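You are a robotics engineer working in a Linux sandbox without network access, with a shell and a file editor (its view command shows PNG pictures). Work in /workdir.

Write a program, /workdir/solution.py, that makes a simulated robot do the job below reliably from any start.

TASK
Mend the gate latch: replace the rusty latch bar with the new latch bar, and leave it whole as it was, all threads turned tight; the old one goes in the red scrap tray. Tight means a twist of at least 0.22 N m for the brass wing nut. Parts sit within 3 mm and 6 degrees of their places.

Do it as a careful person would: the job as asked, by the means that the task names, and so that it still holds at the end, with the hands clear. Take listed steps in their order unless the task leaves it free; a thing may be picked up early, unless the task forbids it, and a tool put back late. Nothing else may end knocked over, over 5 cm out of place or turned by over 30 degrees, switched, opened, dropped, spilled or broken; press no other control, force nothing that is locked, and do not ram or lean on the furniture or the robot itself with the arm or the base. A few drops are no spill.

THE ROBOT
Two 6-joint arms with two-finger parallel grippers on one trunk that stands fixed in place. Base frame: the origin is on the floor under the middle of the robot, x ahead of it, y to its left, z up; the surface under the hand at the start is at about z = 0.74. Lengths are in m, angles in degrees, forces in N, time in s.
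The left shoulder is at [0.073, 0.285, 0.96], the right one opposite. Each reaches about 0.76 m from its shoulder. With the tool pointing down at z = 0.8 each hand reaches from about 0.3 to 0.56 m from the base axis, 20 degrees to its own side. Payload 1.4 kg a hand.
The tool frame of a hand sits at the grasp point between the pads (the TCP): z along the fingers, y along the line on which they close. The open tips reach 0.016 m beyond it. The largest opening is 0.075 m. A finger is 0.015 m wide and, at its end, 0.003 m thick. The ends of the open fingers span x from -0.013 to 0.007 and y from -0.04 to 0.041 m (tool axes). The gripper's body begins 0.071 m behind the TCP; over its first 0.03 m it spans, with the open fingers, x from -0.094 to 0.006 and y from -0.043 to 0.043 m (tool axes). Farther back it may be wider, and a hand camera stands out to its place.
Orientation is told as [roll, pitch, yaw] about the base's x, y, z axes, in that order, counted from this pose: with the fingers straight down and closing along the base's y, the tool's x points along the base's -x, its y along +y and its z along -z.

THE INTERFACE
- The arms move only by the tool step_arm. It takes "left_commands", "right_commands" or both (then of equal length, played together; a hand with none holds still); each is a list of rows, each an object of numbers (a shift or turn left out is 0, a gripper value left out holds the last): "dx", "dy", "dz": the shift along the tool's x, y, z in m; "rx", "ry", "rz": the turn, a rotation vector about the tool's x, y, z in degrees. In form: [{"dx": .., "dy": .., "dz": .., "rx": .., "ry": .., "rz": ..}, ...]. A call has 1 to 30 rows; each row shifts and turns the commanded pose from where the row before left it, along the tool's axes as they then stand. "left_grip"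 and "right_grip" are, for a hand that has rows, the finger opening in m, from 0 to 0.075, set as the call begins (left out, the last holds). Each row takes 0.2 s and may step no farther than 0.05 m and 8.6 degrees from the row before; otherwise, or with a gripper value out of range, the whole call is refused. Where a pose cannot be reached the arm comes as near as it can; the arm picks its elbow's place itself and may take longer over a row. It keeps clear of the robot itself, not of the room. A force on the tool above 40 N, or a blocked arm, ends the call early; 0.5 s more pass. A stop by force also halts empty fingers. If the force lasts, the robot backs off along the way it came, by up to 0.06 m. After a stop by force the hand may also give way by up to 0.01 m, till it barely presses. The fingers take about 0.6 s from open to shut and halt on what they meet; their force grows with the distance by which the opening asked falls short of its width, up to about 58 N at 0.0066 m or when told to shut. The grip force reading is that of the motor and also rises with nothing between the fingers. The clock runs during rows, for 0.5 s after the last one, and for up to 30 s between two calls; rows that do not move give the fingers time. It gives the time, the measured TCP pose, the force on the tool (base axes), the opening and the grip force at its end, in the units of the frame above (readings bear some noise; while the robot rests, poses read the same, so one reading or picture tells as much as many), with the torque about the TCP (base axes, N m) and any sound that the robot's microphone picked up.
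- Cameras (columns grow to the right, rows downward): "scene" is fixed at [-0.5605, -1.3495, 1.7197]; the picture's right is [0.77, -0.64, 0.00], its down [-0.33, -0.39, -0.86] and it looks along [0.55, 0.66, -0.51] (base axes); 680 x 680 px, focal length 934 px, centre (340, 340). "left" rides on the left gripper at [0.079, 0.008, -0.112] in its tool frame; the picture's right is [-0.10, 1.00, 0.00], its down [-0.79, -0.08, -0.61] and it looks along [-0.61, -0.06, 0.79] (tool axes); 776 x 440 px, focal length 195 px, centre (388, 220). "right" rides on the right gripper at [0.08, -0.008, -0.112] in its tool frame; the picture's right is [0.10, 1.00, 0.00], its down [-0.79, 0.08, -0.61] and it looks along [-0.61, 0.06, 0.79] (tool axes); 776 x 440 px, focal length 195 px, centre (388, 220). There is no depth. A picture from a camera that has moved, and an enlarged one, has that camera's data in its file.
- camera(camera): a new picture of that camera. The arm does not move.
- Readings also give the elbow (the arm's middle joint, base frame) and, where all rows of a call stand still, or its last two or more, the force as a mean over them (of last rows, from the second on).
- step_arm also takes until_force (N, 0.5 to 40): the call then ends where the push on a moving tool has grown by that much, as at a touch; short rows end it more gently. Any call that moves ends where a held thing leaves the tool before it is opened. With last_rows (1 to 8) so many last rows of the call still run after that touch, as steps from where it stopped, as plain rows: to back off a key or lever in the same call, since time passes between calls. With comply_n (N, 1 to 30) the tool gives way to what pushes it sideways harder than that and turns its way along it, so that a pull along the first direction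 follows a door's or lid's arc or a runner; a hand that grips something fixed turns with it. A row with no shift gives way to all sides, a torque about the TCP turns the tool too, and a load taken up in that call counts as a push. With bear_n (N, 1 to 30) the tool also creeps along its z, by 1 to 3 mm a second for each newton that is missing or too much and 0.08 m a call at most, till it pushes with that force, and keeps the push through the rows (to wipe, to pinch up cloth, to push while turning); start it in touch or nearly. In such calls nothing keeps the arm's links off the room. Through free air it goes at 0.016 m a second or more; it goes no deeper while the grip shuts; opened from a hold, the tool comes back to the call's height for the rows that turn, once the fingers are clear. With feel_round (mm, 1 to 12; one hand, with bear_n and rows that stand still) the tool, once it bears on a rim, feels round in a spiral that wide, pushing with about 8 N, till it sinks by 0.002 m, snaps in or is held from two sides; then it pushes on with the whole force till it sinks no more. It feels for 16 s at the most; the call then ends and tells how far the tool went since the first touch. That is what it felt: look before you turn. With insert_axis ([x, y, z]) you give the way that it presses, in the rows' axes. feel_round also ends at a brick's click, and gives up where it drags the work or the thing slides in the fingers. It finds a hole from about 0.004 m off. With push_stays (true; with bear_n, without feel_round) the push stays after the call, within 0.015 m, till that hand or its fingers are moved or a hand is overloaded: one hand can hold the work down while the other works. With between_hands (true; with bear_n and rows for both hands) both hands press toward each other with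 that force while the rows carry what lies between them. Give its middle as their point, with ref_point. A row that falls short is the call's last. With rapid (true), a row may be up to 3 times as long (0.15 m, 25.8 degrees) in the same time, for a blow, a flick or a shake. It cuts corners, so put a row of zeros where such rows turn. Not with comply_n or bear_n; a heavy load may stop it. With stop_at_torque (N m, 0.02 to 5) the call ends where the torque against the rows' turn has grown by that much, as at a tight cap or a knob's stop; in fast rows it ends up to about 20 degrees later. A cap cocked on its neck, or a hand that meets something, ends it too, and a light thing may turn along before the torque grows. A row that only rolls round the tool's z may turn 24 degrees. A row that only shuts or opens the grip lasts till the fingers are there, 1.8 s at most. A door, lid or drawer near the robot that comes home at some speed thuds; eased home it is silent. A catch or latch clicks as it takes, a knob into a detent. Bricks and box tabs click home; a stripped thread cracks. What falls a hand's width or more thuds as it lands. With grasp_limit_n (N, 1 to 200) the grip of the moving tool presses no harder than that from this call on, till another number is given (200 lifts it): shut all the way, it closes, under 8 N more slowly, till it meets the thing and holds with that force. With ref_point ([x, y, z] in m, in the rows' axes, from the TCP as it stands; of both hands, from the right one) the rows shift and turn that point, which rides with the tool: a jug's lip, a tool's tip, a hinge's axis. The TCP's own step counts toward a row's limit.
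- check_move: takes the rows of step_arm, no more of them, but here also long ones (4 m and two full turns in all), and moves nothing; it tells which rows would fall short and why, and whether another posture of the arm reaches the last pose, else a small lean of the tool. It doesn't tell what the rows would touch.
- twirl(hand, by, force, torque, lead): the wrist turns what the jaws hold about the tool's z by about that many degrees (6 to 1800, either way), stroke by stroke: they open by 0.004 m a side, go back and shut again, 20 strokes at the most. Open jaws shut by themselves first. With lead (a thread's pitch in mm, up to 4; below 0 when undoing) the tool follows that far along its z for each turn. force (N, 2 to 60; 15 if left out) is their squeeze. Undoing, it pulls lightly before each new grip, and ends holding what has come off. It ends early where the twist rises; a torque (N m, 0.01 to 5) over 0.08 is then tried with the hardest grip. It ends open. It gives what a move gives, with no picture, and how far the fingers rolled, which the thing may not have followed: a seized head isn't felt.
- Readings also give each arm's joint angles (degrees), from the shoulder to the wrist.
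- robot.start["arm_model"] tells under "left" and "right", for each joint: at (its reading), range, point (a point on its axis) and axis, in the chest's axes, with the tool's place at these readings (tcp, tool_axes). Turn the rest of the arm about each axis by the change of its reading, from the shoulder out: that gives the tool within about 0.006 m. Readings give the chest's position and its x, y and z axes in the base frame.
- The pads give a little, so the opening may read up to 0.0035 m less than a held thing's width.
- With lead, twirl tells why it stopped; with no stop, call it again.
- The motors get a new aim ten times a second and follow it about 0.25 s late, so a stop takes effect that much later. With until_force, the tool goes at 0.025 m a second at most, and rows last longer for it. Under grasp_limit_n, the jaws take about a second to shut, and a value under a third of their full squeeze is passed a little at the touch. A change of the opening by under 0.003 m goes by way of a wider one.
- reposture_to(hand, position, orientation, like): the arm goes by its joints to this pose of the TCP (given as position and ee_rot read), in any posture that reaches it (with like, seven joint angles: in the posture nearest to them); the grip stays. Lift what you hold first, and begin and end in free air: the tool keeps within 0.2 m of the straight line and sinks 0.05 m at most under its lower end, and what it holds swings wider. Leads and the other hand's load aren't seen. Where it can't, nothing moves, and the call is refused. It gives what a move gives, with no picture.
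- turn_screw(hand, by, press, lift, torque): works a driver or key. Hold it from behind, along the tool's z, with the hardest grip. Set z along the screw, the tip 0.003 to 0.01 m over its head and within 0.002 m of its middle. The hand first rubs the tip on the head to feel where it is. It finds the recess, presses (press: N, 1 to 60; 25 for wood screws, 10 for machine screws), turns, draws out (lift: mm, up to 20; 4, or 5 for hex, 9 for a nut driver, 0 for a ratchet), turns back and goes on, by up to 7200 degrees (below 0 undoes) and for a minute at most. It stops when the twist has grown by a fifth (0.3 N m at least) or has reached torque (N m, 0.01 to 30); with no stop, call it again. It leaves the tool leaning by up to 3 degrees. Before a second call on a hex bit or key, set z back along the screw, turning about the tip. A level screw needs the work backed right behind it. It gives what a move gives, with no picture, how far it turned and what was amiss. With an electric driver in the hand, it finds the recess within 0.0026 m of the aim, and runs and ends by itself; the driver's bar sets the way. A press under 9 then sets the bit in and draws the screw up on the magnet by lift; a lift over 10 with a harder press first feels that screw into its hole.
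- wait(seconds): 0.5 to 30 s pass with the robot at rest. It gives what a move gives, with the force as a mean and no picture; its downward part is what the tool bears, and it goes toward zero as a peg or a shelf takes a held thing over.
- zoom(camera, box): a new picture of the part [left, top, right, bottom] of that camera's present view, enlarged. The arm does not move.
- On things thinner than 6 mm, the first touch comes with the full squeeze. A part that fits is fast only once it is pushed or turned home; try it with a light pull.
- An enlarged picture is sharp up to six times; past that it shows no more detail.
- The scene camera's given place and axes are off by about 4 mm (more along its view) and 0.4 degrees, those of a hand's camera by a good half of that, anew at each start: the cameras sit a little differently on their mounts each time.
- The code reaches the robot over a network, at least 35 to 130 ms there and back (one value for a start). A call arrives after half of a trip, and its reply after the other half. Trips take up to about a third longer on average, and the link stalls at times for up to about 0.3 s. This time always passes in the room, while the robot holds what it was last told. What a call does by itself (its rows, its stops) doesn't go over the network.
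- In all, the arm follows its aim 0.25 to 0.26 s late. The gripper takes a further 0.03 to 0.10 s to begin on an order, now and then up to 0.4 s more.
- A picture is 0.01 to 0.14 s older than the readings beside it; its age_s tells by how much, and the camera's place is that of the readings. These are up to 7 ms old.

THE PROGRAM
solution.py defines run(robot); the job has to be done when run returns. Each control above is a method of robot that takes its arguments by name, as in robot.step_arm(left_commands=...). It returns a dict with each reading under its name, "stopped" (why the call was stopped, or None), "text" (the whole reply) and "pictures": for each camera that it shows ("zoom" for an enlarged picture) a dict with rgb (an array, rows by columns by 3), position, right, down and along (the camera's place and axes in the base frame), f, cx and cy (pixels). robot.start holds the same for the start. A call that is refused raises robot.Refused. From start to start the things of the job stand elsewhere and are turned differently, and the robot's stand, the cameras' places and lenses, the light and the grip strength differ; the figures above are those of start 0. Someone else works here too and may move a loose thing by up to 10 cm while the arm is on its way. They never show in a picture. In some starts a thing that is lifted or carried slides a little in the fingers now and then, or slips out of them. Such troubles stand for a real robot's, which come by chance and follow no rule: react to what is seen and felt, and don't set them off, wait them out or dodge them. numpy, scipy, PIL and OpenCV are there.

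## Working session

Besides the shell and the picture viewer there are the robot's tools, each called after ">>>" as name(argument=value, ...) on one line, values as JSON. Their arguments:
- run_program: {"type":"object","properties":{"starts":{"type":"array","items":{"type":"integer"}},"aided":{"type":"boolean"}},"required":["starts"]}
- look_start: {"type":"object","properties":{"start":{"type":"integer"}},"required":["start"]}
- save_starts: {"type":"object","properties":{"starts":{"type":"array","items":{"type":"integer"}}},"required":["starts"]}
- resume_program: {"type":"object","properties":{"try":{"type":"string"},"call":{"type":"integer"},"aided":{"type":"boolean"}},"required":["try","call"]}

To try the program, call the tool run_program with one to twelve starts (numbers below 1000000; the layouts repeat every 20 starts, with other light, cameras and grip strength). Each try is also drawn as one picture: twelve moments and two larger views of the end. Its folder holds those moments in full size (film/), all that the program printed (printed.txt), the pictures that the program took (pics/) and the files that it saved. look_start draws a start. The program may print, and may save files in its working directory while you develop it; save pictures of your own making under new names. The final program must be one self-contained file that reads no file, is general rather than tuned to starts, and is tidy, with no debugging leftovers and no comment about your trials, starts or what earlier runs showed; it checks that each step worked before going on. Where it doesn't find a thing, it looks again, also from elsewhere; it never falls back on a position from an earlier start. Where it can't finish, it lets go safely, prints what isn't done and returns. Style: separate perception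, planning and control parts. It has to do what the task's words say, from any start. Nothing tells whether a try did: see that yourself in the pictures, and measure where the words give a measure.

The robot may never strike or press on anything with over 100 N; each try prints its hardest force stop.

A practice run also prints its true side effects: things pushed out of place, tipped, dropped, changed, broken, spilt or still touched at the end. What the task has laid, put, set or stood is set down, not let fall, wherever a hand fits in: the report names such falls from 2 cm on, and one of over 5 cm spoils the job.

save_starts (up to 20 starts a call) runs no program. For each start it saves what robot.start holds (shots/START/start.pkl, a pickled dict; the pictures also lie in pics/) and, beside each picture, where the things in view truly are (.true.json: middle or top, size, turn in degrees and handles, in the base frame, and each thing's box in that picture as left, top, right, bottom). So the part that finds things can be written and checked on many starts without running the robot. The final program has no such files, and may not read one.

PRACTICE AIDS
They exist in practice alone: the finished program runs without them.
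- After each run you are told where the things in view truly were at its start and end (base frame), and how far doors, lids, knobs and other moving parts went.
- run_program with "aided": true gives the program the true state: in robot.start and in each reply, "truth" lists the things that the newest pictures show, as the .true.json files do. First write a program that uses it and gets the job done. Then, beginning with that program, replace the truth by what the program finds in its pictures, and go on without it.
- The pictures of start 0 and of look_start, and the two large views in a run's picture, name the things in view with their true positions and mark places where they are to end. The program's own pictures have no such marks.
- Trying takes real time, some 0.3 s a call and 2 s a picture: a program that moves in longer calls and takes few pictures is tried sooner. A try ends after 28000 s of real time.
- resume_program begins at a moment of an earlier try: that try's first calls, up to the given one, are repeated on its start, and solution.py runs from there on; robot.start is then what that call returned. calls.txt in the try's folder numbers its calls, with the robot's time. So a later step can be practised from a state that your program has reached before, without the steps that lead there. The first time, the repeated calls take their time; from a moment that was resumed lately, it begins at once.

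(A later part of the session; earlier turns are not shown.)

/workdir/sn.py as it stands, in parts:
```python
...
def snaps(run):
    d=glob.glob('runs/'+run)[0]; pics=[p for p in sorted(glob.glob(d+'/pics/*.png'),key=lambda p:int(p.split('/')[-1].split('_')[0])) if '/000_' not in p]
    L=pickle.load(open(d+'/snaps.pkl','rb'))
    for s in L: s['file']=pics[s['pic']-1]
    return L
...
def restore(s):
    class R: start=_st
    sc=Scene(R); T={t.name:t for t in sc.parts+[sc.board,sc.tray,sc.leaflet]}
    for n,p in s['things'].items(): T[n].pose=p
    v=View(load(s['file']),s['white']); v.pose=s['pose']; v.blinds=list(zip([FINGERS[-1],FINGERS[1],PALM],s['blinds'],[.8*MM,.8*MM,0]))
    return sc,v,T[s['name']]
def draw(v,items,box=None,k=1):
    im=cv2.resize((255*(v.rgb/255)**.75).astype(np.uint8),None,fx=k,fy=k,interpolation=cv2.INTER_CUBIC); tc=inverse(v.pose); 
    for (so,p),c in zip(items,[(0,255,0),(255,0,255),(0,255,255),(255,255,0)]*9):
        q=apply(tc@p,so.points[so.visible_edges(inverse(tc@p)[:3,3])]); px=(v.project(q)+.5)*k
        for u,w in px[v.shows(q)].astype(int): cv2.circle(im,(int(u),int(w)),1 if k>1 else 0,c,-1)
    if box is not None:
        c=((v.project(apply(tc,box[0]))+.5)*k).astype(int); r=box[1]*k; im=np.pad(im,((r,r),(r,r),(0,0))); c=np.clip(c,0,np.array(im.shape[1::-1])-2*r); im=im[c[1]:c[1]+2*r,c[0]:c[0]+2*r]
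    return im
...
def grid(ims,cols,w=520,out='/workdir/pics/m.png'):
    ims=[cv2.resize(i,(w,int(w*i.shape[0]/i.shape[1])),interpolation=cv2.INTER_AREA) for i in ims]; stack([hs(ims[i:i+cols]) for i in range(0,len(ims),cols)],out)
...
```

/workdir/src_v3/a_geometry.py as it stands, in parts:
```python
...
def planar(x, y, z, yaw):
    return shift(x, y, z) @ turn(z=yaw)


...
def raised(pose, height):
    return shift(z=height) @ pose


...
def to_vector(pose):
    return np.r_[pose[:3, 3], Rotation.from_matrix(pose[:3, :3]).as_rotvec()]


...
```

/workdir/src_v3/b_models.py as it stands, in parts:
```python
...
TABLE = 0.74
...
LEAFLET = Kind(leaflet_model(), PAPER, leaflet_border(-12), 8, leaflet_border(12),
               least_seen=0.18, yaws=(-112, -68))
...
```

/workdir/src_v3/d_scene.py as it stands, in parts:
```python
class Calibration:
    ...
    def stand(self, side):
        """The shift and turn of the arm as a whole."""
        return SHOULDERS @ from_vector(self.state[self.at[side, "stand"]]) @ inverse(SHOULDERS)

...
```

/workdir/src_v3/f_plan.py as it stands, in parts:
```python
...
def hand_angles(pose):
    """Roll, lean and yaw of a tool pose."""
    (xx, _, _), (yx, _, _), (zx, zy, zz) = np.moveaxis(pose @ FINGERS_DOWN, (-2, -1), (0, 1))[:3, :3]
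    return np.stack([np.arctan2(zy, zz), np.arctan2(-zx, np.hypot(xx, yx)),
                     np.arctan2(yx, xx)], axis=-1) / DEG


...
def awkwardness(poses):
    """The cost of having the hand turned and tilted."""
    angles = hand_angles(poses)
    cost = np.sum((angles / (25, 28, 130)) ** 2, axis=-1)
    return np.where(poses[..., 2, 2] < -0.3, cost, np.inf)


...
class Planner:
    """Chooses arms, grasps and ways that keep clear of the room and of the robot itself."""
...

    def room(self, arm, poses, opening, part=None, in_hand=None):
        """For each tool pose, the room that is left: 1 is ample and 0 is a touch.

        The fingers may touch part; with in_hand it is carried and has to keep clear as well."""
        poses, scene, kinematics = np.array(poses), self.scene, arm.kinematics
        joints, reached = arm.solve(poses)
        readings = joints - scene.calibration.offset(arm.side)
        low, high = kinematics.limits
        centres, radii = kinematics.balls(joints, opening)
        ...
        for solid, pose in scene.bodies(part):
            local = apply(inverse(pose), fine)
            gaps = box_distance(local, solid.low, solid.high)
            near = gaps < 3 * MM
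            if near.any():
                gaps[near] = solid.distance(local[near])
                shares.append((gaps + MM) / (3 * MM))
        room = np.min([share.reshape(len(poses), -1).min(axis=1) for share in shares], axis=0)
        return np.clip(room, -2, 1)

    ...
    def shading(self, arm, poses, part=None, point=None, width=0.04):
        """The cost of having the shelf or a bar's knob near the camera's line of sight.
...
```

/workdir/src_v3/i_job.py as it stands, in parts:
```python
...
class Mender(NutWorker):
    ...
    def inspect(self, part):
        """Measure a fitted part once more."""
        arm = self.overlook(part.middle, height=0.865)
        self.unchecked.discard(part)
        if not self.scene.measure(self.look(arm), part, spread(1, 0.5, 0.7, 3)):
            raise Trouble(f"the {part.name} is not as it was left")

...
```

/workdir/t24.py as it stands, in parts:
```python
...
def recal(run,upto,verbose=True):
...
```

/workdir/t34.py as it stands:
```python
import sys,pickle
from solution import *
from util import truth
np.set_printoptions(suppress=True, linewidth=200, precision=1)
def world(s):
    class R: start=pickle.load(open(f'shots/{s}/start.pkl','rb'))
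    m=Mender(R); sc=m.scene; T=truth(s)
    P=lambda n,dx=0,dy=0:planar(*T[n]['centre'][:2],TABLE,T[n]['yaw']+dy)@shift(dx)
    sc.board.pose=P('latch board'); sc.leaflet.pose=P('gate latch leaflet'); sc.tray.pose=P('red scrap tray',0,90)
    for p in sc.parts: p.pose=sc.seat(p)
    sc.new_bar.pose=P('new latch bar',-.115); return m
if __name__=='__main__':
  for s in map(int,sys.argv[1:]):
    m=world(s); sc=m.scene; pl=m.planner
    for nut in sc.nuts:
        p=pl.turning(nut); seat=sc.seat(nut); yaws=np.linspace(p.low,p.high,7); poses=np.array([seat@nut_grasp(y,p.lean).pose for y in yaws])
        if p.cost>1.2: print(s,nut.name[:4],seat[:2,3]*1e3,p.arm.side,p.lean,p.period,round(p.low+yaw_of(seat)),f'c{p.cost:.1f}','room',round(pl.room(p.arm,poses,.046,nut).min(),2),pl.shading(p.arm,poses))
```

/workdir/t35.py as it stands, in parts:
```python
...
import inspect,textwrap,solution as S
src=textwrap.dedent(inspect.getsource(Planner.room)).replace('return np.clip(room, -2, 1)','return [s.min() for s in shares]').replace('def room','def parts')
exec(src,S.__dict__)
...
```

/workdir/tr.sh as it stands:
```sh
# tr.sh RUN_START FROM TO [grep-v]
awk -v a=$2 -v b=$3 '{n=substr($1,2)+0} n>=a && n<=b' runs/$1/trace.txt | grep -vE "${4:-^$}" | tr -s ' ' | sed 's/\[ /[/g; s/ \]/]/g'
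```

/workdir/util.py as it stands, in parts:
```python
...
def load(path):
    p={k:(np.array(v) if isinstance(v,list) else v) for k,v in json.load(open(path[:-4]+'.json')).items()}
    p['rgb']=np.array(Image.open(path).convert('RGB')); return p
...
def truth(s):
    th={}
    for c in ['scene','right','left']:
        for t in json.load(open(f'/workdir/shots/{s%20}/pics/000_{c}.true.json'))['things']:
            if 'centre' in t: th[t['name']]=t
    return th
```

```bash
cd /workdir && sh tr.sh 012_start52 22 34 align | cut -c1-220; cat > t38.py <<'EOF'
from t34 import *
import inspect,textwrap,solution as S
src=textwrap.dedent(inspect.getsource(Planner.room)).replace('return np.clip(room, -2, 1)','return [s.min() for s in shares]').replace('def room','def parts')
exec(src,S.__dict__)
m=world(int(sys.argv[1])); sc=m.scene; pl=m.planner; p=sc.rosette
for n in sc.nuts: n.pose=raised(n.pose,.5)
for side in m.arms:
  for g in p.kind.grasps:
    pose=p.pose@g.pose; an=hand_angles(pose)
    if abs(an[2])>60 or an[1]<7: continue
    poses=np.array([raised(pose,h) for h in np.linspace(0,.032,4)])
    print(side,an,np.array(S.parts(pl,m.arms[side],poses,g.opening,None)),pl.shading(m.arms[side],poses[:1]).max().round(1),awkwardness(poses[:1]).round(1))
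EOF
python3 t38.py 12
```

```text
[23 39s] seek leaflet 0.94 [(0.94, 195), (0.94, 195), (0.94, 195)] [466.3 -171.8 738.4 0.4 -91.2] err[-16.8 9.5 -1.] yaw0.8 tilt0
[23 39s] seek new bar 0.9 [(0.9, 233), (0.51, 148), (0.45, 202)] [298.7 -139.8 -37.3 0.5 -0.1] err[3.9 0.7 -0.2] yaw1.3 tilt0
[23 39s] == unscrew pivot wing nut
[23 39s] turning right 24 90 15 111 c8.9
[24 48s] !! ["right hand out of reach, approached as far as the arm can: row 9 (row 9: the arm would meet the robot's body; short by 0.005 m and 1.0 degrees)"]
[24 48s] TROUBLE the right arm fell short: out of reach
[24 48s] -- recover
[24 48s] -- let_go right
[25 49s] arm r 1 at [196.1 -29.6 847.2 -0.1 23.7 27.] off [-1.2 2.1 -1.1 -0.4 0.6 0.1] o46.0 F [-2.1 -3.6 0.3] T0.03
[26 50s] arm r 1 at [196. -29.4 847.3 -0.1 23.7 26.9] off [-1.3 2.3 -1. -0.4 0.6 -0.] o58.0 F [0.2 -1.1 0.2] T0.03
[27 52s] arm r 4 at [195. -30. 877.6 -0.2 24.1 26.8] off [-2.3 1.7 -2.7 -0.6 0.9 -0.] o58.0 F [-0.6 -0.1 -1.6] T-0.04
[27 52s] == find pivot wing nut
[28 53s] arm r 5 at [267.2 -29.1 897.3 -0.4 0.8 0.1] off [-0.7 0.5 -2.7 -0.4 0.8 0.1] o75.2 F [-0.9 -0.3 -1.] T-0.01
[29 53s] seek pivot wing nut 0.87 [(0.87, 133), (0.56, 110), (0.4, 100)] [0.8 -0. 1.8 3.8 0.4] err[-2.4 -0.9 2.2] yaw0.6 tilt0
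[29 53s] == unscrew pivot wing nut
[29 53s] turning right 24 90 15 111 c8.8
[30 56s] arm r 5 at [195.8 -27.4 849.8 -2.4 21. 25.8] off [0.8 0.8 2.2 0.1 0.1 -0.9] o46.0 F [-1.4 -2.8 -0.1] T-0.02
[31 56s] measure pivot wing nut True [(0.87, 121)] [0.4 -0.7 0.7 0.8 0.1] err[-2.8 -0.7 1.1] yaw0.3 tilt0
[32 59s] arm r 5 at [195.5 -27.7 815.5 -1. 23.7 26.3] off [0.3 0.2 1.2 -0.1 -0.1 -0.6] o46.0 F [-0.6 0.9 1.3] T0.01
[33 59s] measure pivot wing nut True [(0.91, 114)] [0.4 -0.6 0.1 1.2 -0.1] err[-2.9 -0.5 0.5] yaw0.1 tilt0
[34 60s] arm r 1 at [195.8 -27.7 813.4 -0.9 23.4 26.2] off [0.7 0.1 -0.4 0. 0.1 -0.5] o46.0 F [1. 2.3 -1.4] T0.00
left [  0.    8.  -40.5] [ 1.   3.3 24.9  0.4  6.9 16.6  0.4  7.8  5.9 23.3  1.9  2.   1.9] 2.3 [0.2]
left [  0.   16.  -40.5] [ 1.   1.9 24.9  0.9  5.8 16.6  0.6  7.8  5.5 22.7  1.5  1.6  1.8] 0.5 [0.4]
left [  0.   24.  -40.5] [ 1.   0.5 24.9  0.9  4.3 16.7  0.6  7.8  5.2 20.9  2.   2.   1.7] 0.3 [0.8]
left [  0.   32.  -40.5] [ 1.  -1.1 24.9  0.9  2.6 16.8  0.6  7.7  4.9 18.9  1.9  1.9  1.6] 0.1 [1.4]
left [0.  8.  4.5] [ 1.   4.4 32.1  2.3 10.3 16.6  1.8  7.9  6.  23.5  1.9  0.9  1.9] 7.0 [0.1]
left [ 0.  16.   4.5] [ 1.   3.8 32.1  2.2  9.5 16.6  1.7  8.2  5.5 21.1  1.5  1.   1.8] 2.4 [0.3]
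left [ 0.  24.   4.5] [ 1.   3.1 32.1  2.2  8.7 16.7  1.7  8.5  5.1 18.5  2.   1.   1.7] 0.6 [0.7]
left [ 0.  32.   4.5] [ 1.   2.4 32.1  2.2  7.7 16.8  1.7  9.   4.2 16.1  1.9  1.1  1.6] 0.3 [1.3]
left [ 0.   8.  49.5] [ 1.   1.4 23.1 -0.1 13.9 16.6  0.1  6.3  6.4 24.   1.9  1.4  1.9] 3.2 [0.2]
left [ 0.  16.  49.5] [ 1.   1.8 23.1  0.5 13.3 16.6  0.4  7.2  6.  23.5  1.5  1.3  1.8] 0.8 [0.5]
left [ 0.  24.  49.5] [ 1.   2.2 23.1  0.7 12.5 16.7  0.5  8.   5.7 23.1  2.   1.2  1.7] 0.4 [0.9]
left [ 0.  32.  49.5] [ 1.   2.6 23.1  0.7 11.7 16.8  0.5  8.9  5.4 22.5  1.9  1.1  1.6] 0.2 [1.5]
right [  0.    8.  -40.5] [ 1.   3.3 24.9  0.4 11.4 16.6  0.4  8.3  5.9 21.7  1.9  2.   1.9] 5.1 [0.2]
right [  0.   16.  -40.5] [ 1.   3.9 24.9  0.9 10.8 16.6  0.6  8.9  5.3 19.5  1.5  1.6  1.8] 1.4 [0.4]
right [  0.   24.  -40.5] [ 1.   4.5 24.9  0.9 10.1 16.7  0.6  9.2  4.2 17.5  2.   2.   1.7] 0.5 [0.8]
right [  0.   32.  -40.5] [ 1.   5.1 24.9  0.9  9.4 16.8  0.6  9.5  3.2 15.7  1.9  1.9  1.6] 0.3 [1.4]
right [0.  8.  4.5] [ 1.   4.7 32.1  2.3  8.1 16.6  1.8  6.4  5.9 20.4  1.9  0.9  1.9] 7.0 [0.1]
right [ 0.  16.   4.5] [ 1.   4.  32.1  2.2  7.6 16.6  1.7  6.5  4.6 17.9  1.5  1.   1.8] 2.3 [0.3]
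right [ 0.  24.   4.5] [ 1.   3.2 32.1  2.2  7.1 16.7  1.7  6.8  3.3 15.7  2.   1.   1.7] 0.6 [0.7]
right [ 0.  32.   4.5] [ 1.   2.3 32.1  2.2  6.4 16.8  1.7  7.2  2.2 13.8  1.9  1.1  1.6] 0.3 [1.3]
right [ 0.   8.  49.5] [ 1.   4.  23.1 -0.1  5.5 16.6  0.1  4.3  6.4 23.5  1.9  1.4  1.9] 1.0 [0.2]
right [ 0.  16.  49.5] [ 1.   2.8 23.1  0.5  5.2 16.6  0.4  4.   6.  22.   1.5  1.3  1.8] 0.4 [0.5]
right [ 0.  24.  49.5] [ 1.   1.6 23.1  0.7  4.5 16.7  0.5  4.   5.7 20.8  2.   1.2  1.7] 0.2 [0.9]
right [ 0.  32.  49.5] [ 1.   0.3 23.1  0.7  3.5 16.8  0.5  3.3  5.4 19.7  1.9  1.1  1.6] 0.1 [1.5]
```

```bash
cd /workdir && cat t24.py; cat replay.py | head -50; grep -h "seek leaflet" runs/012_start*/trace.txt | awk '{print $1,$2,$5,$(NF-4),$(NF-3),$(NF-2),$(NF-1)}' | head -30
```

```text
# re-run the calibration on the logged readings and pictures
from sn import *
import os
def recal(run,upto,verbose=True):
    d='runs/'+run; st=pickle.load(open(d+'/start.pkl','rb')); log=pickle.load(open(d+'/log.pkl','rb')); B=trueboard(int(run.split('start')[1]))
    pics=[p for p in sorted(glob.glob(d+'/pics/*.png'),key=lambda p:int(p.split('/')[-1].split('_')[0])) if '/000_' not in p]
    class R:
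        start=st
        def zoom(**k): return {'pictures':{'zoom':R.p}}
        def camera(camera): return {'pictures':{camera:R.p}}
    m=Mender(R); sc=m.scene; k=0; out=[]; U=Calibration.update
    def upd(p,fit,gate):
        c=sc.calibration; H=c._slopes(p); e=to_vector(inverse(p())@fit.pose); q=np.sqrt(e@np.linalg.solve(H@c.covariance@H.T+np.linalg.inv(fit.information+np.eye(6))+np.diag(spread(.03,.05,.03,.02)**2),e))
        r=U(c,p,fit,gate); out.append(f"{'S' if gate==5 else ''}{q:.0f}{'' if r else '!'}"); return r
    sc.calibration.update=upd
    for n,(name,kw,o) in enumerate(log[:upto]):
        if name=='step_arm':
            a=m.arms['left' if 'left_commands' in kw else 'right']; b=a.joints; a._read(o); a.play=np.clip(a.play+(a.joints-b)/a.PLAY,-1,1); continue
        a=m.arms[kw['camera']]; R.p=load(pics[k]); k+=1
        if k<=2: sc.calibrate_mount(a); out.clear(); continue
        v=sc.picture(a,name=='camera')
        if k==3: sc.glimpse_board(v)
        if k==3 and os.environ.get('PIN'): sc._relocate_board(B); sc.calibration.covariance[:3,:3]=np.diag([.0005,.0005,.004])**2
        if k>3 and not np.all(np.abs(apply(inverse(sc.board.pose),a.pose[:3,3])[:2])<(.2,.13)): continue
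        if not sc.align(a,v): out.append('F')
    print(run,np.r_[(sc.board.pose-B)[:2,3]*1e3,wrap(yaw_of(sc.board.pose)-yaw_of(B))],' '.join(out),flush=True)
    if verbose: print('     ',sc.calibration.offset('left')/DEG,sc.calibration.offset('right')/DEG)
    return m
if __name__=='__main__':
    for s in sys.argv[2:]: recal(s,int(sys.argv[1]))
# replay.py RUN : rerun the run's own solution on its log, and save snaps.pkl
import sys,glob,pickle,importlib.util,numpy as np
from util import load
d='runs/'+sys.argv[1]
sp=importlib.util.spec_from_file_location('solution',d+'/solution.py'); S=importlib.util.module_from_spec(sp); sys.modules['solution']=S; sp.loader.exec_module(S)
log=pickle.load(open(d+'/log.pkl','rb')); pics=[p for p in sorted(glob.glob(d+'/pics/*.png'),key=lambda p:int(p.split('/')[-1].split('_')[0])) if '/000_' not in p]
st=pickle.load(open(f"shots/{int(d.split('start')[1])}/start.pkl",'rb'))
class R:
    start=st; Refused=KeyError; i=0; k=0
    def __getattr__(s,n):
        def f(**kw):
            name,_,o=log[s.i]; assert name==n,(s.i,name,n); s.i+=1; o=dict(o)
            if n in('zoom','camera'): o['pictures']={('zoom' if n=='zoom' else kw['camera']):load(pics[s.k])}; s.k+=1
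            return o
        return f
r=R(); snaps=[]
def snap(tag):
    def f(sc,view,th,*a,**k): snaps.append(dict(tag=tag,n=r.i,pic=r.k,name=th.name,pose=view.pose,blinds=[b[1] for b in view.blinds],white=view.white,things={t.name:t.pose for t in sc.parts+[sc.board,sc.tray,sc.leaflet]},args=a,truth=log[r.i-1][2].get('truth')))
    return f
def aft(res,sc,view,th,*a,**k): snaps[-1].update(ok=res,after=th.pose)
S.hook(S.Scene,'measure',aft,snap('measure')); S.hook(S.Scene,'seek',aft,snap('seek'))
try: S.Mender(r).mend()
except Exception as e: print(repr(e))
print(r.i,len(log),len(snaps)); pickle.dump(snaps,open(d+'/snaps.pkl','wb'))
[3 0s] 0.74 97.8 124.5 -10.8] yaw-20.7
[6 9s] 0.95 682.2 -334. 734. 1.
[16 28s] 0.86 100.7 -156. -1.8] yaw0.1
[26 47s] 0.0 98.1 -158. -1.8] yaw-0.2
[3 0s] 0.94 err[-13.7 3.5 -0.5] yaw-1.1
[13 19s] 0.89 err[-14.8 -6.9 -0.4] yaw-0.8
[23 38s] 0.96 err[-10.6 10.1 -2.9] yaw-0.1
[3 0s] 0.92 err[-11.8 0.5 -3.4] yaw-2.8
[13 18s] 0.91 err[-18.6 -0.7 3.3] yaw-1.4
[23 37s] 0.96 err[-13.8 5.1 -0.9] yaw-0.6
[3 0s] 0.99 err[-16.3 5.5 -2.1] yaw-0.1
[13 17s] 0.9 err[-16. -8.4 -0.3] yaw-0.6
[23 35s] 0.97 err[-18.9 -2.1 3.8] yaw-0.1
[3 0s] 0.91 err[-18.5 6.1 -4.3] yaw0.1
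[13 16s] 0.86 err[-21. 1.4 4.2] yaw-0.7
[23 38s] 0.91 4.4 -1. ] yaw-0.0
[3 0s] 0.91 err[-16.9 3.3 -1.8] yaw0.3
[13 18s] 0.0 err[-15.9 0.9 -1.8] yaw-0.3
[23 37s] 0.95 err[-15.4 2. -0.4] yaw0.3
[3 0s] 0.87 err[-17.4 5.1 0.6] yaw2.0
[13 18s] 0.88 -4.1 -0. ] yaw-0.4
[23 36s] 0.91 err[-17.5 -2.6 4.5] yaw0.1
[3 0s] 0.93 err[-20.9 15.6 -3.5] yaw2.8
[13 19s] 0.92 err[-16.2 -3.7 -0.7] yaw1.4
[23 39s] 0.94 9.5 -1. ] yaw0.8
[3 0s] 0.98 err[-15.3 10.5 -1.3] yaw1.2
[13 19s] 0.84 err[-14.7 -6.2 0.3] yaw-0.1
[23 40s] 0.99 err[-14.1 4.3 -0.7] yaw0.0
[3 0s] 0.89 err[-14.3 -5.3 -4.8] yaw-5.3
[13 17s] 0.86 err[-22.8 -2. 4.2] yaw-2.1
```

```bash
cd /workdir && cat > t38.py <<'EOF'
from t24 import *
import inspect,textwrap,solution as S
src=textwrap.dedent(inspect.getsource(Planner.room)).replace('return np.clip(room, -2, 1)','return [s.min() for s in shares]').replace('def room','def parts')
exec(src,S.__dict__)
run=sys.argv[1]; m=recal(run,23); sc=m.scene; pl=m.planner; p=sc.rosette
s=[s for s in snaps(run) if s['n']==int(sys.argv[2])][0]
T={t.name:t for t in sc.parts+[sc.board,sc.tray,sc.leaflet]}
for n,q in s['things'].items(): T[n].pose=q
for side in m.arms:
  print(side,to_vector(sc.calibration.stand(side))*[1e3,1e3,1e3,57,57,57])
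  for g in p.kind.grasps:
    pose=p.pose@g.pose; an=hand_angles(pose)
    if abs(an[2])>60 or an[1]<15: continue
    poses=np.array([raised(pose,h) for h in np.linspace(0,.032,4)])
    print(side,an,np.array(S.parts(pl,m.arms[side],poses,g.opening,None)),pl.shading(m.arms[side],poses[:1]).max().round(1),awkwardness(poses[:1]).round(1))
EOF
python3 t38.py 012_start52 379
```

```text
012_start52 [-0.8  0.4  0.7] 1 2 4 4 1 1 1 3 1 1 1
      [ 0.7  0.6 -0.   3.8  0.8  1. ] [ 0.6 -0.1  1.6  0.8 -0.9  2.5]
left [37.3  3.9 -8.3  0.2 -1.3 -0. ]
left [  0.  16. -41.] [ 1.   2.5 24.8 -0.2  5.8 16.6  0.5  7.7  5.5 22.7  1.5  1.6  1.8] 0.8 [0.4]
left [  0.  24. -41.] [ 1.   1.1 24.8 -0.2  4.4 16.7  0.5  7.6  5.2 21.1  2.   2.   1.7] 0.5 [0.8]
left [  0.  32. -41.] [ 1.  -0.4 24.8 -0.3  2.8 16.8  0.5  7.7  4.9 19.2  1.9  1.9  1.6] 0.3 [1.4]
left [ 0. 16.  4.] [ 1.   4.4 32.2  1.3  9.5 16.6  1.6  8.2  5.5 21.2  1.5  1.   1.8] 3.3 [0.3]
left [ 0. 24.  4.] [ 1.   3.7 32.2  1.3  8.7 16.7  1.6  8.6  5.1 18.6  2.   1.   1.7] 0.8 [0.7]
left [ 0. 32.  4.] [ 1.   3.  32.2  1.3  7.8 16.8  1.6  9.   4.3 16.2  1.9  1.1  1.6] 0.5 [1.3]
left [ 0. 16. 49.] [ 1.   1.7 23.2 -0.4 13.2 16.6  0.2  7.2  6.  23.4  1.5  1.3  1.8] 1.5 [0.5]
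left [ 0. 24. 49.] [ 1.   2.1 23.2 -0.2 12.4 16.7  0.3  8.   5.7 23.   2.   1.2  1.7] 0.6 [0.9]
left [ 0. 32. 49.] [ 1.   2.5 23.2 -0.2 11.6 16.8  0.3  8.9  5.4 22.6  1.9  1.1  1.6] 0.4 [1.4]
right [25.1 -9.6 -1.7 -0.2 -0.9  0. ]
right [  0.  16. -41.] [ 1.   3.8 24.8  0.8 11.  16.6  0.5  8.9  5.5 19.7  1.5  1.6  1.8] 2.0 [0.4]
right [  0.  24. -41.] [ 1.   4.4 24.8  0.8 10.3 16.7  0.5  9.1  4.4 17.7  2.   2.   1.7] 0.7 [0.8]
right [  0.  32. -41.] [ 1.   4.9 24.8  0.8  9.6 16.8  0.5  9.5  3.4 16.   1.9  1.9  1.6] 0.4 [1.4]
right [ 0. 16.  4.] [ 1.   4.2 32.2  2.   7.9 16.6  1.6  6.4  4.7 18.   1.5  1.   1.8] 3.0 [0.3]
right [ 0. 24.  4.] [ 1.   3.4 32.2  2.   7.3 16.7  1.6  6.7  3.5 15.7  2.   1.   1.7] 0.8 [0.7]
right [ 0. 32.  4.] [ 1.   2.6 32.2  1.9  6.6 16.8  1.6  7.1  2.3 13.8  1.9  1.1  1.6] 0.4 [1.3]
right [ 0. 16. 49.] [ 1.   2.9 23.2  0.1  5.3 16.6  0.2  3.9  6.  22.1  1.5  1.3  1.8] 0.6 [0.5]
right [ 0. 24. 49.] [ 1.   1.7 23.2  0.4  4.6 16.7  0.3  3.9  5.7 20.8  2.   1.2  1.7] 0.4 [0.9]
right [ 0. 32. 49.] [ 1.   0.4 23.2  0.4  3.6 16.8  0.3  3.2  5.4 19.7  1.9  1.1  1.6] 0.2 [1.4]
```

```bash
cd /workdir && sh tr.sh 012_start40 0 27 | cut -c1-200 | grep -v "arm [lr]"; python3 - <<'EOF'
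from sn import *
L=[s for s in snaps('012_start40') if s['name']=='leaflet']
ims=[]
T=truth(0); P=lambda n:planar(*T[n]['centre'][:2],TABLE,T[n]['yaw'])
for s in L:
    sc,v,th=restore(s); ims.append(draw(v,[(LEAFLET.solid,s['after']),(LEAFLET.solid,P('gate latch leaflet'))],k=2))
grid(ims,2,w=776)
EOF
```

```text
[2 0s] == find latch board
[3 0s] align right True ['0.00/0/True', '0.00/0/True', '0.94/159/True', '0.99/182/True', '0.95/181/True', '0.94/156/True', '0.97/338/True'] [385.7 -194.1 740. 0. -98.3] err[7.7 -1.1 0.] yaw-2.3 tilt0
[3 0s] seek leaflet 0.74 [(0.74, 73), (0.73, 73), (0.54, 63)] [687.1 -126. 728.6 1.8 -108.7] err[97.8 124.5 -10.8] yaw-20.7 tilt0
[6 9s] align right True ['0.99/327/True'] [381.3 -191.4 740. 0. -96.7] err[3.3 1.6 0.] yaw-0.7 tilt0
[6 9s] seek leaflet 0.95 [(0.95, 103), (0.82, 121), (0.81, 110)] [682.2 -334. 734. 1. -82.5] 
[6 9s] == survey latch board
[9 19s] align left True ['0.94/298/True'] [380.6 -192.2 740. 0. -96.5] err[2.6 0.8 0.] yaw-0.5 tilt0
[11 22s] align left True ['0.97/172/True'] [380.5 -192.2 740. 0. -96.4] err[2.5 0.8 0.] yaw-0.4 tilt0
[13 26s] align left True ['0.96/290/True'] [380.4 -192.3 740. 0. -96.4] err[2.4 0.7 0.] yaw-0.4 tilt0
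[15 28s] align left True ['0.94/282/True'] [380.3 -192.3 740. 0. -96.4] err[2.3 0.7 0.] yaw-0.4 tilt0
[16 28s] align left True ['0.95/382/True'] [380.4 -192.3 740. 0. -96.4] err[2.4 0.7 0.] yaw-0.4 tilt0
[16 28s] seek leaflet 0.86 [(0.86, 222), (0.85, 221), (0.84, 215)] [692.4 -396.4 737.6 0.5 -87.9] err[100.7 -156. -1.8] yaw0.1 tilt0
[16 28s] seek scrap tray 0.97 [(0.97, 179), (0.96, 179), (0.96, 179)] [390.7 66.6 740. 0. -179.8] err[0.7 1.6 -0.5] yaw0.2 tilt0
[19 39s] align right True ['0.97/353/True'] [379.2 -192.6 740. 0. -96.6] err[1.2 0.4 0.] yaw-0.6 tilt0
[21 41s] align right True ['0.99/224/True'] [379. -192.4 740. 0. -96.6] err[1. 0.6 0.] yaw-0.6 tilt0
[23 44s] align right True ['0.99/203/True'] [379.1 -192.5 740. 0. -96.7] err[1.1 0.5 0.] yaw-0.7 tilt0
[25 47s] align right True ['0.98/364/True'] [378.9 -192.6 740. 0. -96.7] err[0.9 0.4 0.] yaw-0.7 tilt0
[26 47s] align right True ['0.97/375/True'] [378.9 -192.6 740. 0. -96.7] err[0.9 0.4 0.] yaw-0.7 tilt0
[26 47s] seek leaflet 0.0 [(0.69, 76), (0.68, 76), (0.54, 65)] [689.9 -398.5 737.6 0.5 -88.2] err[98.1 -158. -1.8] yaw-0.2 tilt0
[26 47s] seek new bar 0.0 [(0.0, 228), (0.0, 227), (0.0, 163)] None 
[26 47s] == find new bar
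```

View /workdir/pics/m.png

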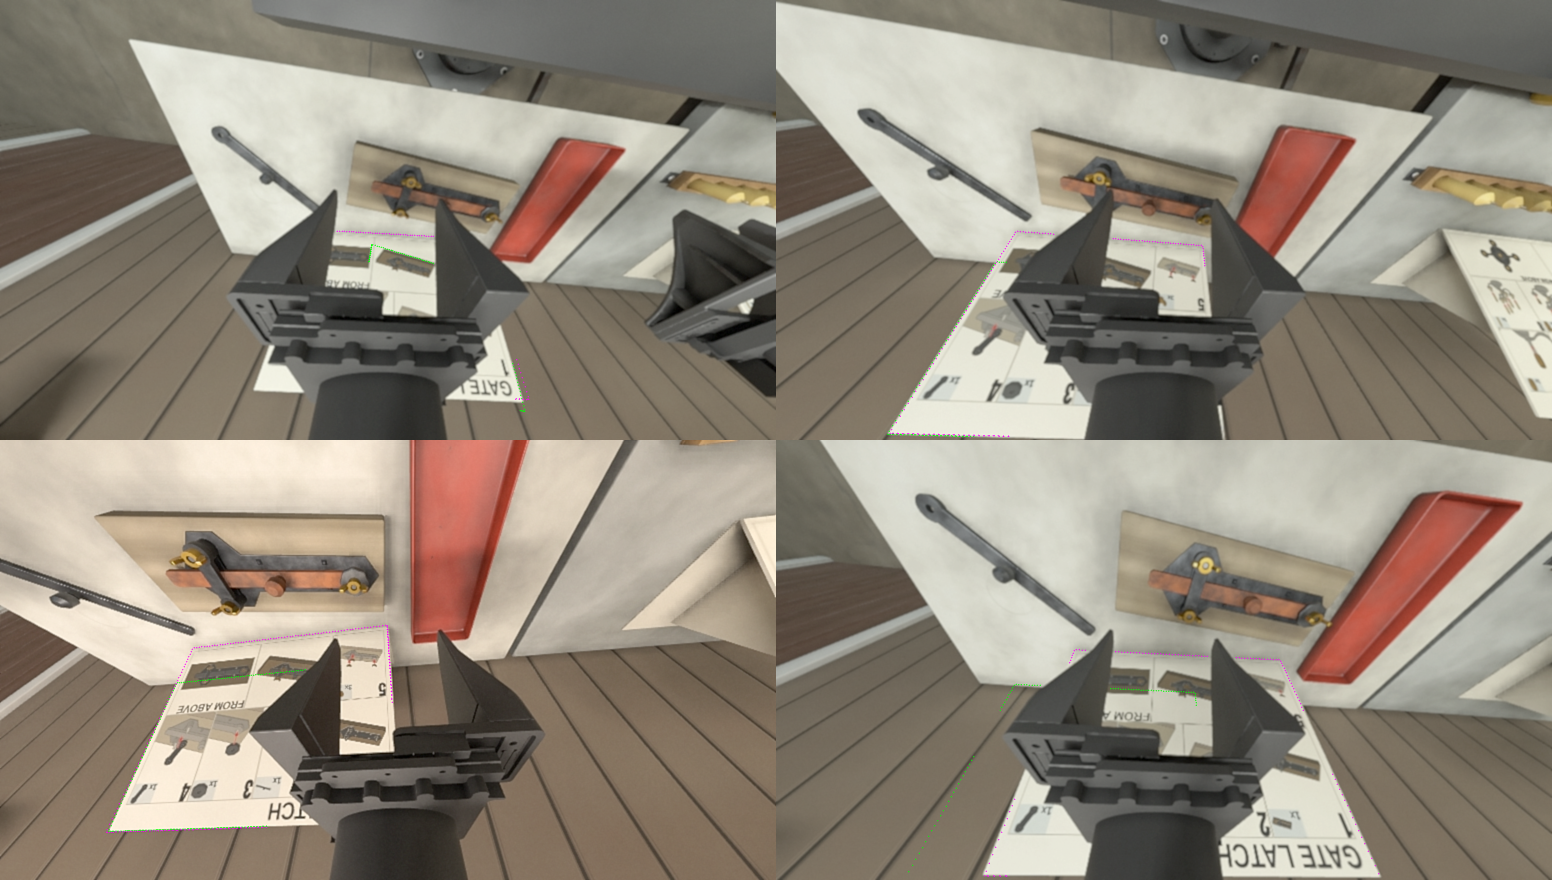

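```bash
cd /workdir && cat t31.py t23.py; for s in 40 41 44 45 49 50 51 53 56 57 58; do echo "== $s"; grep -h "TROUBLE" runs/012_start$s/trace.txt | cut -c1-100; done
```

```text
from sn import *
def why(r,n):
    L=snaps(r); s=[s for s in L if s['n']<=n][-1]; sc,v,th=restore(s); kind=th.kind; tc=inverse(v.pose)
    others=sc.bodies(th,tc); sigma=s['args'][0] if s['args'] and s['tag']=='measure' else spread(3,1.5,1.5,4)
    fit=fit_solid(v,kind.solid,tc@th.pose,sigma,3.5*MM,others,8); whole=len(kind.solid.visible_edges(inverse(fit.pose)[:3,3]))
    spots=apply(fit.pose,np.array(kind.spots)*MM); spots=spots[v.shows(spots,others)]
    logs=np.log((cv2.GaussianBlur(v.rgb,(0,0),1.2)+8)/(v.white+8))[v.cells(spots)]
    print(r,n,th.name,round(fit.support,2),fit.count,whole,'paint',round(paint_share(v,kind,fit.pose,others),2),sc._fits_in(th,v.pose@fit.pose),round(sc.clearance(th,v.pose@fit.pose)*1e3,1),v.white)
    print(np.c_[-np.diff(logs,axis=1)*100,logs.mean(1)].T)
for r,n in [('010_start23',956),('010_start23',971),('010_start35',737),('010_start25',430),('010_start23',492)]: why(r,n)
from sn import *
for run in sys.argv[1:]:
  bad=0;L=snaps(run);t0=time.time();E=[]
  for s in L:
    sc,v,th=restore(s); old=s['after']; t=time.time()
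    if s['tag']=='seek':
        a=list(s['args']); r=sc.seek(v,th,*a)
        print(run,s['n'],th.name,s['ok'],round(r,2),(th.middle-apply(old,th.kind.solid.middle))*1e3 if r and old is not None else '',sc.from_seat(th)[:3,3]*1e3 if th.seat is not None and r else '',f'{time.time()-t:.1f}s')
    else:
        a=list(s['args']); a[1:]=[g if isinstance(g,list) else [g] for g in a[1:]]; r=sc.measure(v,th,*a)
        if r!=s['ok'] or apart(th.pose,old)>.001: print('  diff',s['n'],th.name,s['ok'],r,(th.pose-old)[:3,3]*1e3)
  print(len(L),time.time()-t0)
== 40
[761 1074s] TROUBLE the strap is not as it was left
== 41
[385 618s] TROUBLE the new bar is not where it was
== 44
[336 538s] TROUBLE the new bar is not where it was
== 45
== 49
[678 890s] TROUBLE the near wing nut is not between the fingers
== 50
== 51
[765 1093s] TROUBLE the rosette is not as it was left
== 53
[365 575s] TROUBLE the rusty bar is caught
[365 575s] TROUBLE there is no room to put the rusty bar down
== 56
== 57
[308 483s] TROUBLE the strap has slipped out of the fingers
[309 484s] TROUBLE the right arm fell short: stopped in row 1 (right hand): the held thing left the 
[372 564s] TROUBLE the new bar is not where it was
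== 58
```

```bash
cd /workdir && grep -E "rosette" runs/012_start50/trace.txt | tr -s ' ' | cut -c1-170 | tail -22
```

```text
[386 555s] == lay_aside rosette
[386 555s] -- grab rosette 
[388 559s] measure rosette True [(0.87, 136)] [-0.2 0.3 0.2 0.6 7. ] err[ 0.1 -0.2 0.2] yaw0.7 tilt0
[390 561s] measure rosette True [(0.93, 128)] [-0.1 0.3 0.3 0.6 7.2] err[ 0. -0.2 0.3] yaw0.9 tilt0
[397 567s] measure rosette True [(0.91, 112)] [ 0.5 0.4 28.2 0.4 7.5] err[-0.2 -0.8 0.2] yaw0.3 tilt0
[399 570s] measure rosette True [(0.76, 117)] [-18.5 45.3 -2.9 5.3 3.8] err[0.2 0.5 2.1] yaw4.5 tilt0
[404 575s] measure rosette True [(0.9, 164)] [-20.3 46.8 -17. 0.1 -3.4] err[ 0.6 -0.3 0. ] yaw0.3 tilt0
[470 658s] == fit rosette
[470 658s] -- grab rosette 
[472 660s] measure rosette True [(0.87, 164)] [-20.2 47. -17.3 0.4 -3.4] err[ 0.8 -0.8 -0.3] yaw0.3 tilt0
[474 662s] measure rosette True [(0.86, 152)] [-20.1 47.1 -17.1 0.6 -3.5] err[ 0.8 -0.8 -0.1] yaw0.2 tilt0
[480 667s] measure rosette True [(0.83, 113)] [-20.6 46.7 -4.5 0.7 -3.1] err[-0.5 -0.1 0.5] yaw0.6 tilt0
[482 670s] measure rosette True [(0.9, 112)] [ 2.5 1.1 26.5 0.6 -0.2] err[-0.4 -1.1 -0.5] yaw0.6 tilt1
[484 671s] measure rosette True [(0.91, 113)] [ 0.8 0.2 22.6 0.2 -0. ] err[-0.6 -1.2 0.6] yaw0.7 tilt0
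[491 677s] measure rosette True [(0.89, 114)] [ 0.4 -0.5 13.9 0.5 0.5] err[-0. -0.7 0.9] yaw1.2 tilt0
[493 679s] measure rosette True [(0.85, 99)] [ 0.2 -0.5 9. 0.5 0.2] err[-0.8 -0.5 1. ] yaw0.9 tilt0
[495 680s] measure rosette True [(0.89, 99)] [ 0.4 -0.4 1.9 0.6 0.1] err[-0.8 -0.7 0.9] yaw0.8 tilt1
[500 685s] measure rosette True [(0.89, 143)] [ 0.6 -0.2 0.5 0.4 -0.5] err[ 0.2 -0.9 0.5] yaw0.2 tilt0
[952 1259s] == inspect rosette
[954 1261s] measure rosette True [(0.78, 134)] [-0.5 -0.1 0.1 0.4 -5.5] err[-1. -1.1 0.1] yaw0.8 tilt0
```

```bash
cd /workdir && cat > t39.py <<'EOF'
import pickle,glob,sys,numpy as np
w=lambda a,p=360:(a+p/2)%p-p/2
for d in sorted(glob.glob(f'runs/{sys.argv[1]}*')):
    try: log=pickle.load(open(d+'/log.pkl','rb'))
    except Exception: continue
    tr=open(d+'/trace.txt').read().split('\n')
    turn=[l.split('turning')[1] for l in tr if 'turning' in l]
    out=[];last=None;by=None;ry=None
    for n,(name,kw,o) in enumerate(log,1):
        T={t['name']:t for t in o.get('truth') or []}
        if 'latch board' in T: by=T['latch board']['yaw']
        if 'iron rosette' in T and by is not None and 'yaw' in T['iron rosette']:
            r=w(T['iron rosette']['yaw']-by)
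            if last is None or abs(r-last)>1.1: out.append(f'{n}:{r:.0f}'); last=r
    print(d[5:],turn[0],'|',' '.join(out[:14]),'end',round(r))
EOF
python3 t39.py 012; python3 t39.py 010; grep -n "==" runs/012_start50/trace.txt | cut -d: -f2 | tr '\n' ' '
```

```text
012_start40  right 0 180 21 209 c0.0 | 1:0 end 0
012_start41  right 0 180 40 228 c0.0 | 1:0 end 0
012_start44  right 0 180 30 218 c0.1 | 1:0 end 0
012_start45  right -8 180 49 237 c0.2 | 1:0 end 0
012_start49  right 0 90 34 130 c2.5 | 1:0 end 0
012_start50  right 0 180 51 239 c0.1 | 1:0 118:7 398:-1 400:-4 481:-1 539:-6 end -6
012_start51  right 0 180 -3 185 c0.0 | 1:0 end 0
012_start52  right 24 90 15 111 c8.9 | 1:0 end 0
012_start53  right -8 180 16 204 c0.2 | 1:0 end 0
012_start56  right 0 90 27 123 c2.5 | 1:0 end 0
012_start57  right 0 180 6 194 c0.0 | 1:0 end 0
012_start58  right 0 180 11 199 c0.0 | 1:0 end 0
010_start22  right 0 180 16 204 c0.0 | 1:0 end 0
010_start23  left -8 90 52 148 c3.2 | 1:0 end 1
010_start25  right 0 180 45 233 c0.0 | 1:0 106:4 371:0 end -1
010_start27  right 0 180 35 223 c0.0 | 1:0 end 0
010_start28  right 0 180 10 198 c0.0 | 1:0 end 0
010_start29  right 0 90 33 129 c2.5 | 1:0 end 0
010_start30  right 0 180 51 239 c0.1 | 1:0 112:6 end 6
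[2 0s] == find latch board [3 0s] == survey latch board [23 37s] == unscrew pivot wing nut [120 203s] == unscrew near wing nut [271 389s] == unscrew far wing nut [370 536s] == lay_aside strap [386 555s] == lay_aside rosette [404 575s] == scrap rusty bar [431 615s] == fit new bar [470 658s] == fit rosette [500 685s] == fit strap [529 716s] == inspect new bar [531 718s] == fasten pivot wing nut [634 867s] == fasten near wing nut [822 1086s] == fasten far wing nut [950 1256s] == inspect new bar [952 1259s] == inspect rosette [954 1261s] == inspect strap Traceback (most recent call last):
  File "/workdir/t39.py", line 15, in <module>
    print(d[5:],turn[0],'|',' '.join(out[:14]),'end',round(r))
                ~~~~^^^
IndexError: list index out of range
```

```bash
cd /workdir && sh tr.sh 012_start50 110 120 align | cut -c1-200; sh tr.sh 012_start50 531 541 align | cut -c1-200;  sh tr.sh 012_start50 397 400 align | cut -c1-200; sh tr.sh 010_start25 103 107 align | cut -c1-200
```

```text
[110 190s] arm r 13 at [289.7 -1. 820.6 -0.2 -0. 128.3] off [0.8 0.2 0.9 0.1 -0.1 0.1] o34.6 F [0.9 1.8 0.5] T-0.09
[111 191s] arm r 2 at [288.7 -0.8 823.6 0.1 0.2 128.4] off [-0.2 0.4 -2. -0.2 -0. 0.2] o34.6 F [0.2 -0.3 -1.] T0.04
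[111 191s] comes_off True
[111 191s] -- lift right
[112 192s] arm r 3 at [288. -1.5 836.5 0.1 0.2 128.4] off [-0.8 -0.3 -1.1 -0.2 -0. 0.2] o34.6 F [0.1 0. -1.7] T0.00
[113 192s] measure pivot wing nut True [(0.98, 116)] [0.8 -2. 22.7 0.9 -30.1] err[0.8 0. -0.9] yaw0.6 tilt1
[113 192s] -- put right 
[113 192s] -- bring right 
[113 192s] transfer right [0.3 0.1 128.5] [-0.5 0.3 8.6] c0.1
[114 198s] arm r 24 at [244.4 30.9 799. -0.7 0.3 8.7] off [-1. -0.1 -0.2 -0.2 0. 0.1] o34.6 F [-1. -0.1 1.1] T0.03
[115 198s] measure pivot wing nut True [(0.91, 114)] [-14. -49.3 -12.4 0.7 -149.6] err[0.1 -1.2 -0.] yaw1.1 tilt1
[115 198s] -- press_down right 
[116 200s] arm r 6 at [245.4 31.8 787.2 -0.4 0.1 8.5] off [-0.2 0.8 3.3 -0.1 0.3 0.2] o34.6 F [1.4 -0.1 4.5] T-0.01
[116 200s] -- let_go right
[117 201s] arm r 1 at [244.7 31.9 787.7 -0.5 0.2 8.5] off [-0.4 -0.1 0.5 -0.1 0.1 0.] o34.6 F [-0.2 -1.4 -0.3] T0.00
[118 202s] arm r 1 at [243.9 33.2 788.3 -0.1 0.4 8.6] off [-1.2 1.2 1.1 0.2 0.3 0.1] o46.6 F [0.7 -1. -0.3] T0.00
[119 203s] arm r 4 at [243.4 32.9 817.9 -0.2 0.4 8.7] off [-1.7 1. -1.3 0.1 0.3 0.2] o46.6 F [-0.6 -0.4 -2.2] T0.00
[120 203s] measure pivot wing nut True [(0.96, 129)] [-15.5 -48.7 -25.2 0.4 -150.5] err[1.1 -1.1 0.2] yaw0.2 tilt0
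[120 203s] == unscrew near wing nut
[120 203s] turning right 24 90 63 159 c12.2
[531 718s] measure new bar True [(0.87, 144)] [-0.1 0.9 0. 0.3 -0.1] err[0.6 -1.1 -0.1] yaw0.7 tilt0
[531 718s] == fasten pivot wing nut
[531 718s] turning right 0 180 51 239 c0.1
[531 718s] -- grab pivot wing nut 
[531 718s] transfer right [0.4 -0. 8.3] [0. -0. 38.] c0.1
[532 720s] arm r 7 at [244.7 29.7 821. 0.6 0.2 8.] off [-1.6 -1.3 2.2 0.1 0.2 -0.2] o47.0 F [-1.8 -3.2 1.3] T-0.04
[533 720s] measure pivot wing nut True [(0.95, 128)] [-15.4 -48.6 -24.8 0.5 -150.3] err[-0.2 -1.8 0.6] yaw0.4 tilt0
[534 722s] arm r 5 at [243.2 31.5 790.6 0.7 -0.1 8.4] off [-3.1 0.7 3.5 0.2 0.3 -0.] o47.0 F [-0.8 -1.4 3.2] T0.04
[535 722s] measure pivot wing nut True [(0.93, 129)] [-15.3 -48.8 -24.8 0.3 -150.4] err[-0.4 -1.7 0.6] yaw0.4 tilt0
[536 723s] arm r 1 at [243.9 30.3 790.3 -0.1 0.5 8.3] off [-2.2 -0.8 3.1 0.2 0.4 -0.] o47.0 F [-3.3 -4. 2.8] T-0.02
[537 724s] arm r 1 at [244.2 30.9 790.1 -0.5 0.5 8.3] off [-1.9 -0.2 2.9 -0.2 0.4 -0.] o47.0 F [-1.5 -2.9 3.1] T-0.06
[538 724s] arm r 1 at [243.9 30.4 790. -0.4 0.6 8.3] off [-2.2 -0.7 2.8 -0.1 0.5 -0.] o47.0 F [0.7 2.7 4.2] T-0.04
[539 726s] arm r 1 at [244.5 30.3 789. -0.6 0.5 8.4] off [-1.6 -0.8 1.8 -0.3 0.4 -0.] o34.6 F [-0.3 -0.3 3.6] T-0.06
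[539 726s] -- lift right
[540 727s] arm r 3 at [244.6 30.9 797.5 -0.3 0.3 8.4] off [-1.5 -0.2 -1.7 0. 0.2 -0.] o34.6 F [0.2 -0.5 -1.1] T-0.03
[541 727s] measure pivot wing nut True [(0.95, 114)] [-15.9 -48.1 -17.1 0.1 -150.2] err[-0.6 -1.4 0.3] yaw0.5 tilt1
[541 727s] -- start_thread pivot wing nut 
[541 727s] -- thread_on right 
[397 567s] measure rosette True [(0.91, 112)] [0.5 0.4 28.2 0.4 7.5] err[-0.2 -0.8 0.2] yaw0.3 tilt0
[397 567s] -- put right 
[397 567s] -- bring right 
[397 567s] transfer right [0.7 -15.9 -36.5] [0.3 -16. -44.] c1.0
[398 570s] arm r 8 at [332.7 3.5 799.8 0.5 -15.9 -43.8] off [-0.8 2.9 1. 0.2 -0. 0.2] o34.0 F [1.3 1.5 1.] T0.03
[399 570s] measure rosette True [(0.76, 117)] [-18.5 45.3 -2.9 5.3 3.8] err[0.2 0.5 2.1] yaw4.5 tilt0
[399 570s] -- press_down right 
[400 572s] arm r 6 at [334.8 3.9 788.1 -3.9 -14. -46.2] off [-0.4 3.6 5.5 0.3 -0.6 0.4] o34.0 F [-3.8 -4.9 1.7] T0.05
[400 572s] -- let_go right
[103 174s] measure pivot wing nut True [(0.92, 116)] [-12.6 -48.4 -14.9 1.3 30.1] err[6.5 -2.2 -0.4] yaw0.1 tilt1
[103 174s] -- press_down right 
[104 175s] arm r 5 at [289.8 -10.1 787.9 0.3 -0. 3.7] off [0.9 1.2 3.9 0.1 0.3 -0.7] o34.6 F [0.1 1. 3.2] T0.02
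[104 175s] -- let_go right
[105 176s] arm r 1 at [287.9 -9.7 788.4 0.3 0.2 3.9] off [-1. -0.4 0.5 -0. 0.2 0.] o34.6 F [-1.7 -2.5 -0.6] T0.00
[106 177s] arm r 1 at [289. -6.7 790.1 0.8 0.2 3.6] off [0.2 2.6 2.2 0.5 0.3 -0.3] o46.6 F [-1. -0.2 0.2] T0.01
[107 179s] arm r 4 at [287.7 -8.2 819.1 0.6 0.4 3.7] off [-1.1 1.1 -0.8 0.3 0.5 -0.2] o46.6 F [1.2 0.2 -1.5] T0.04
```

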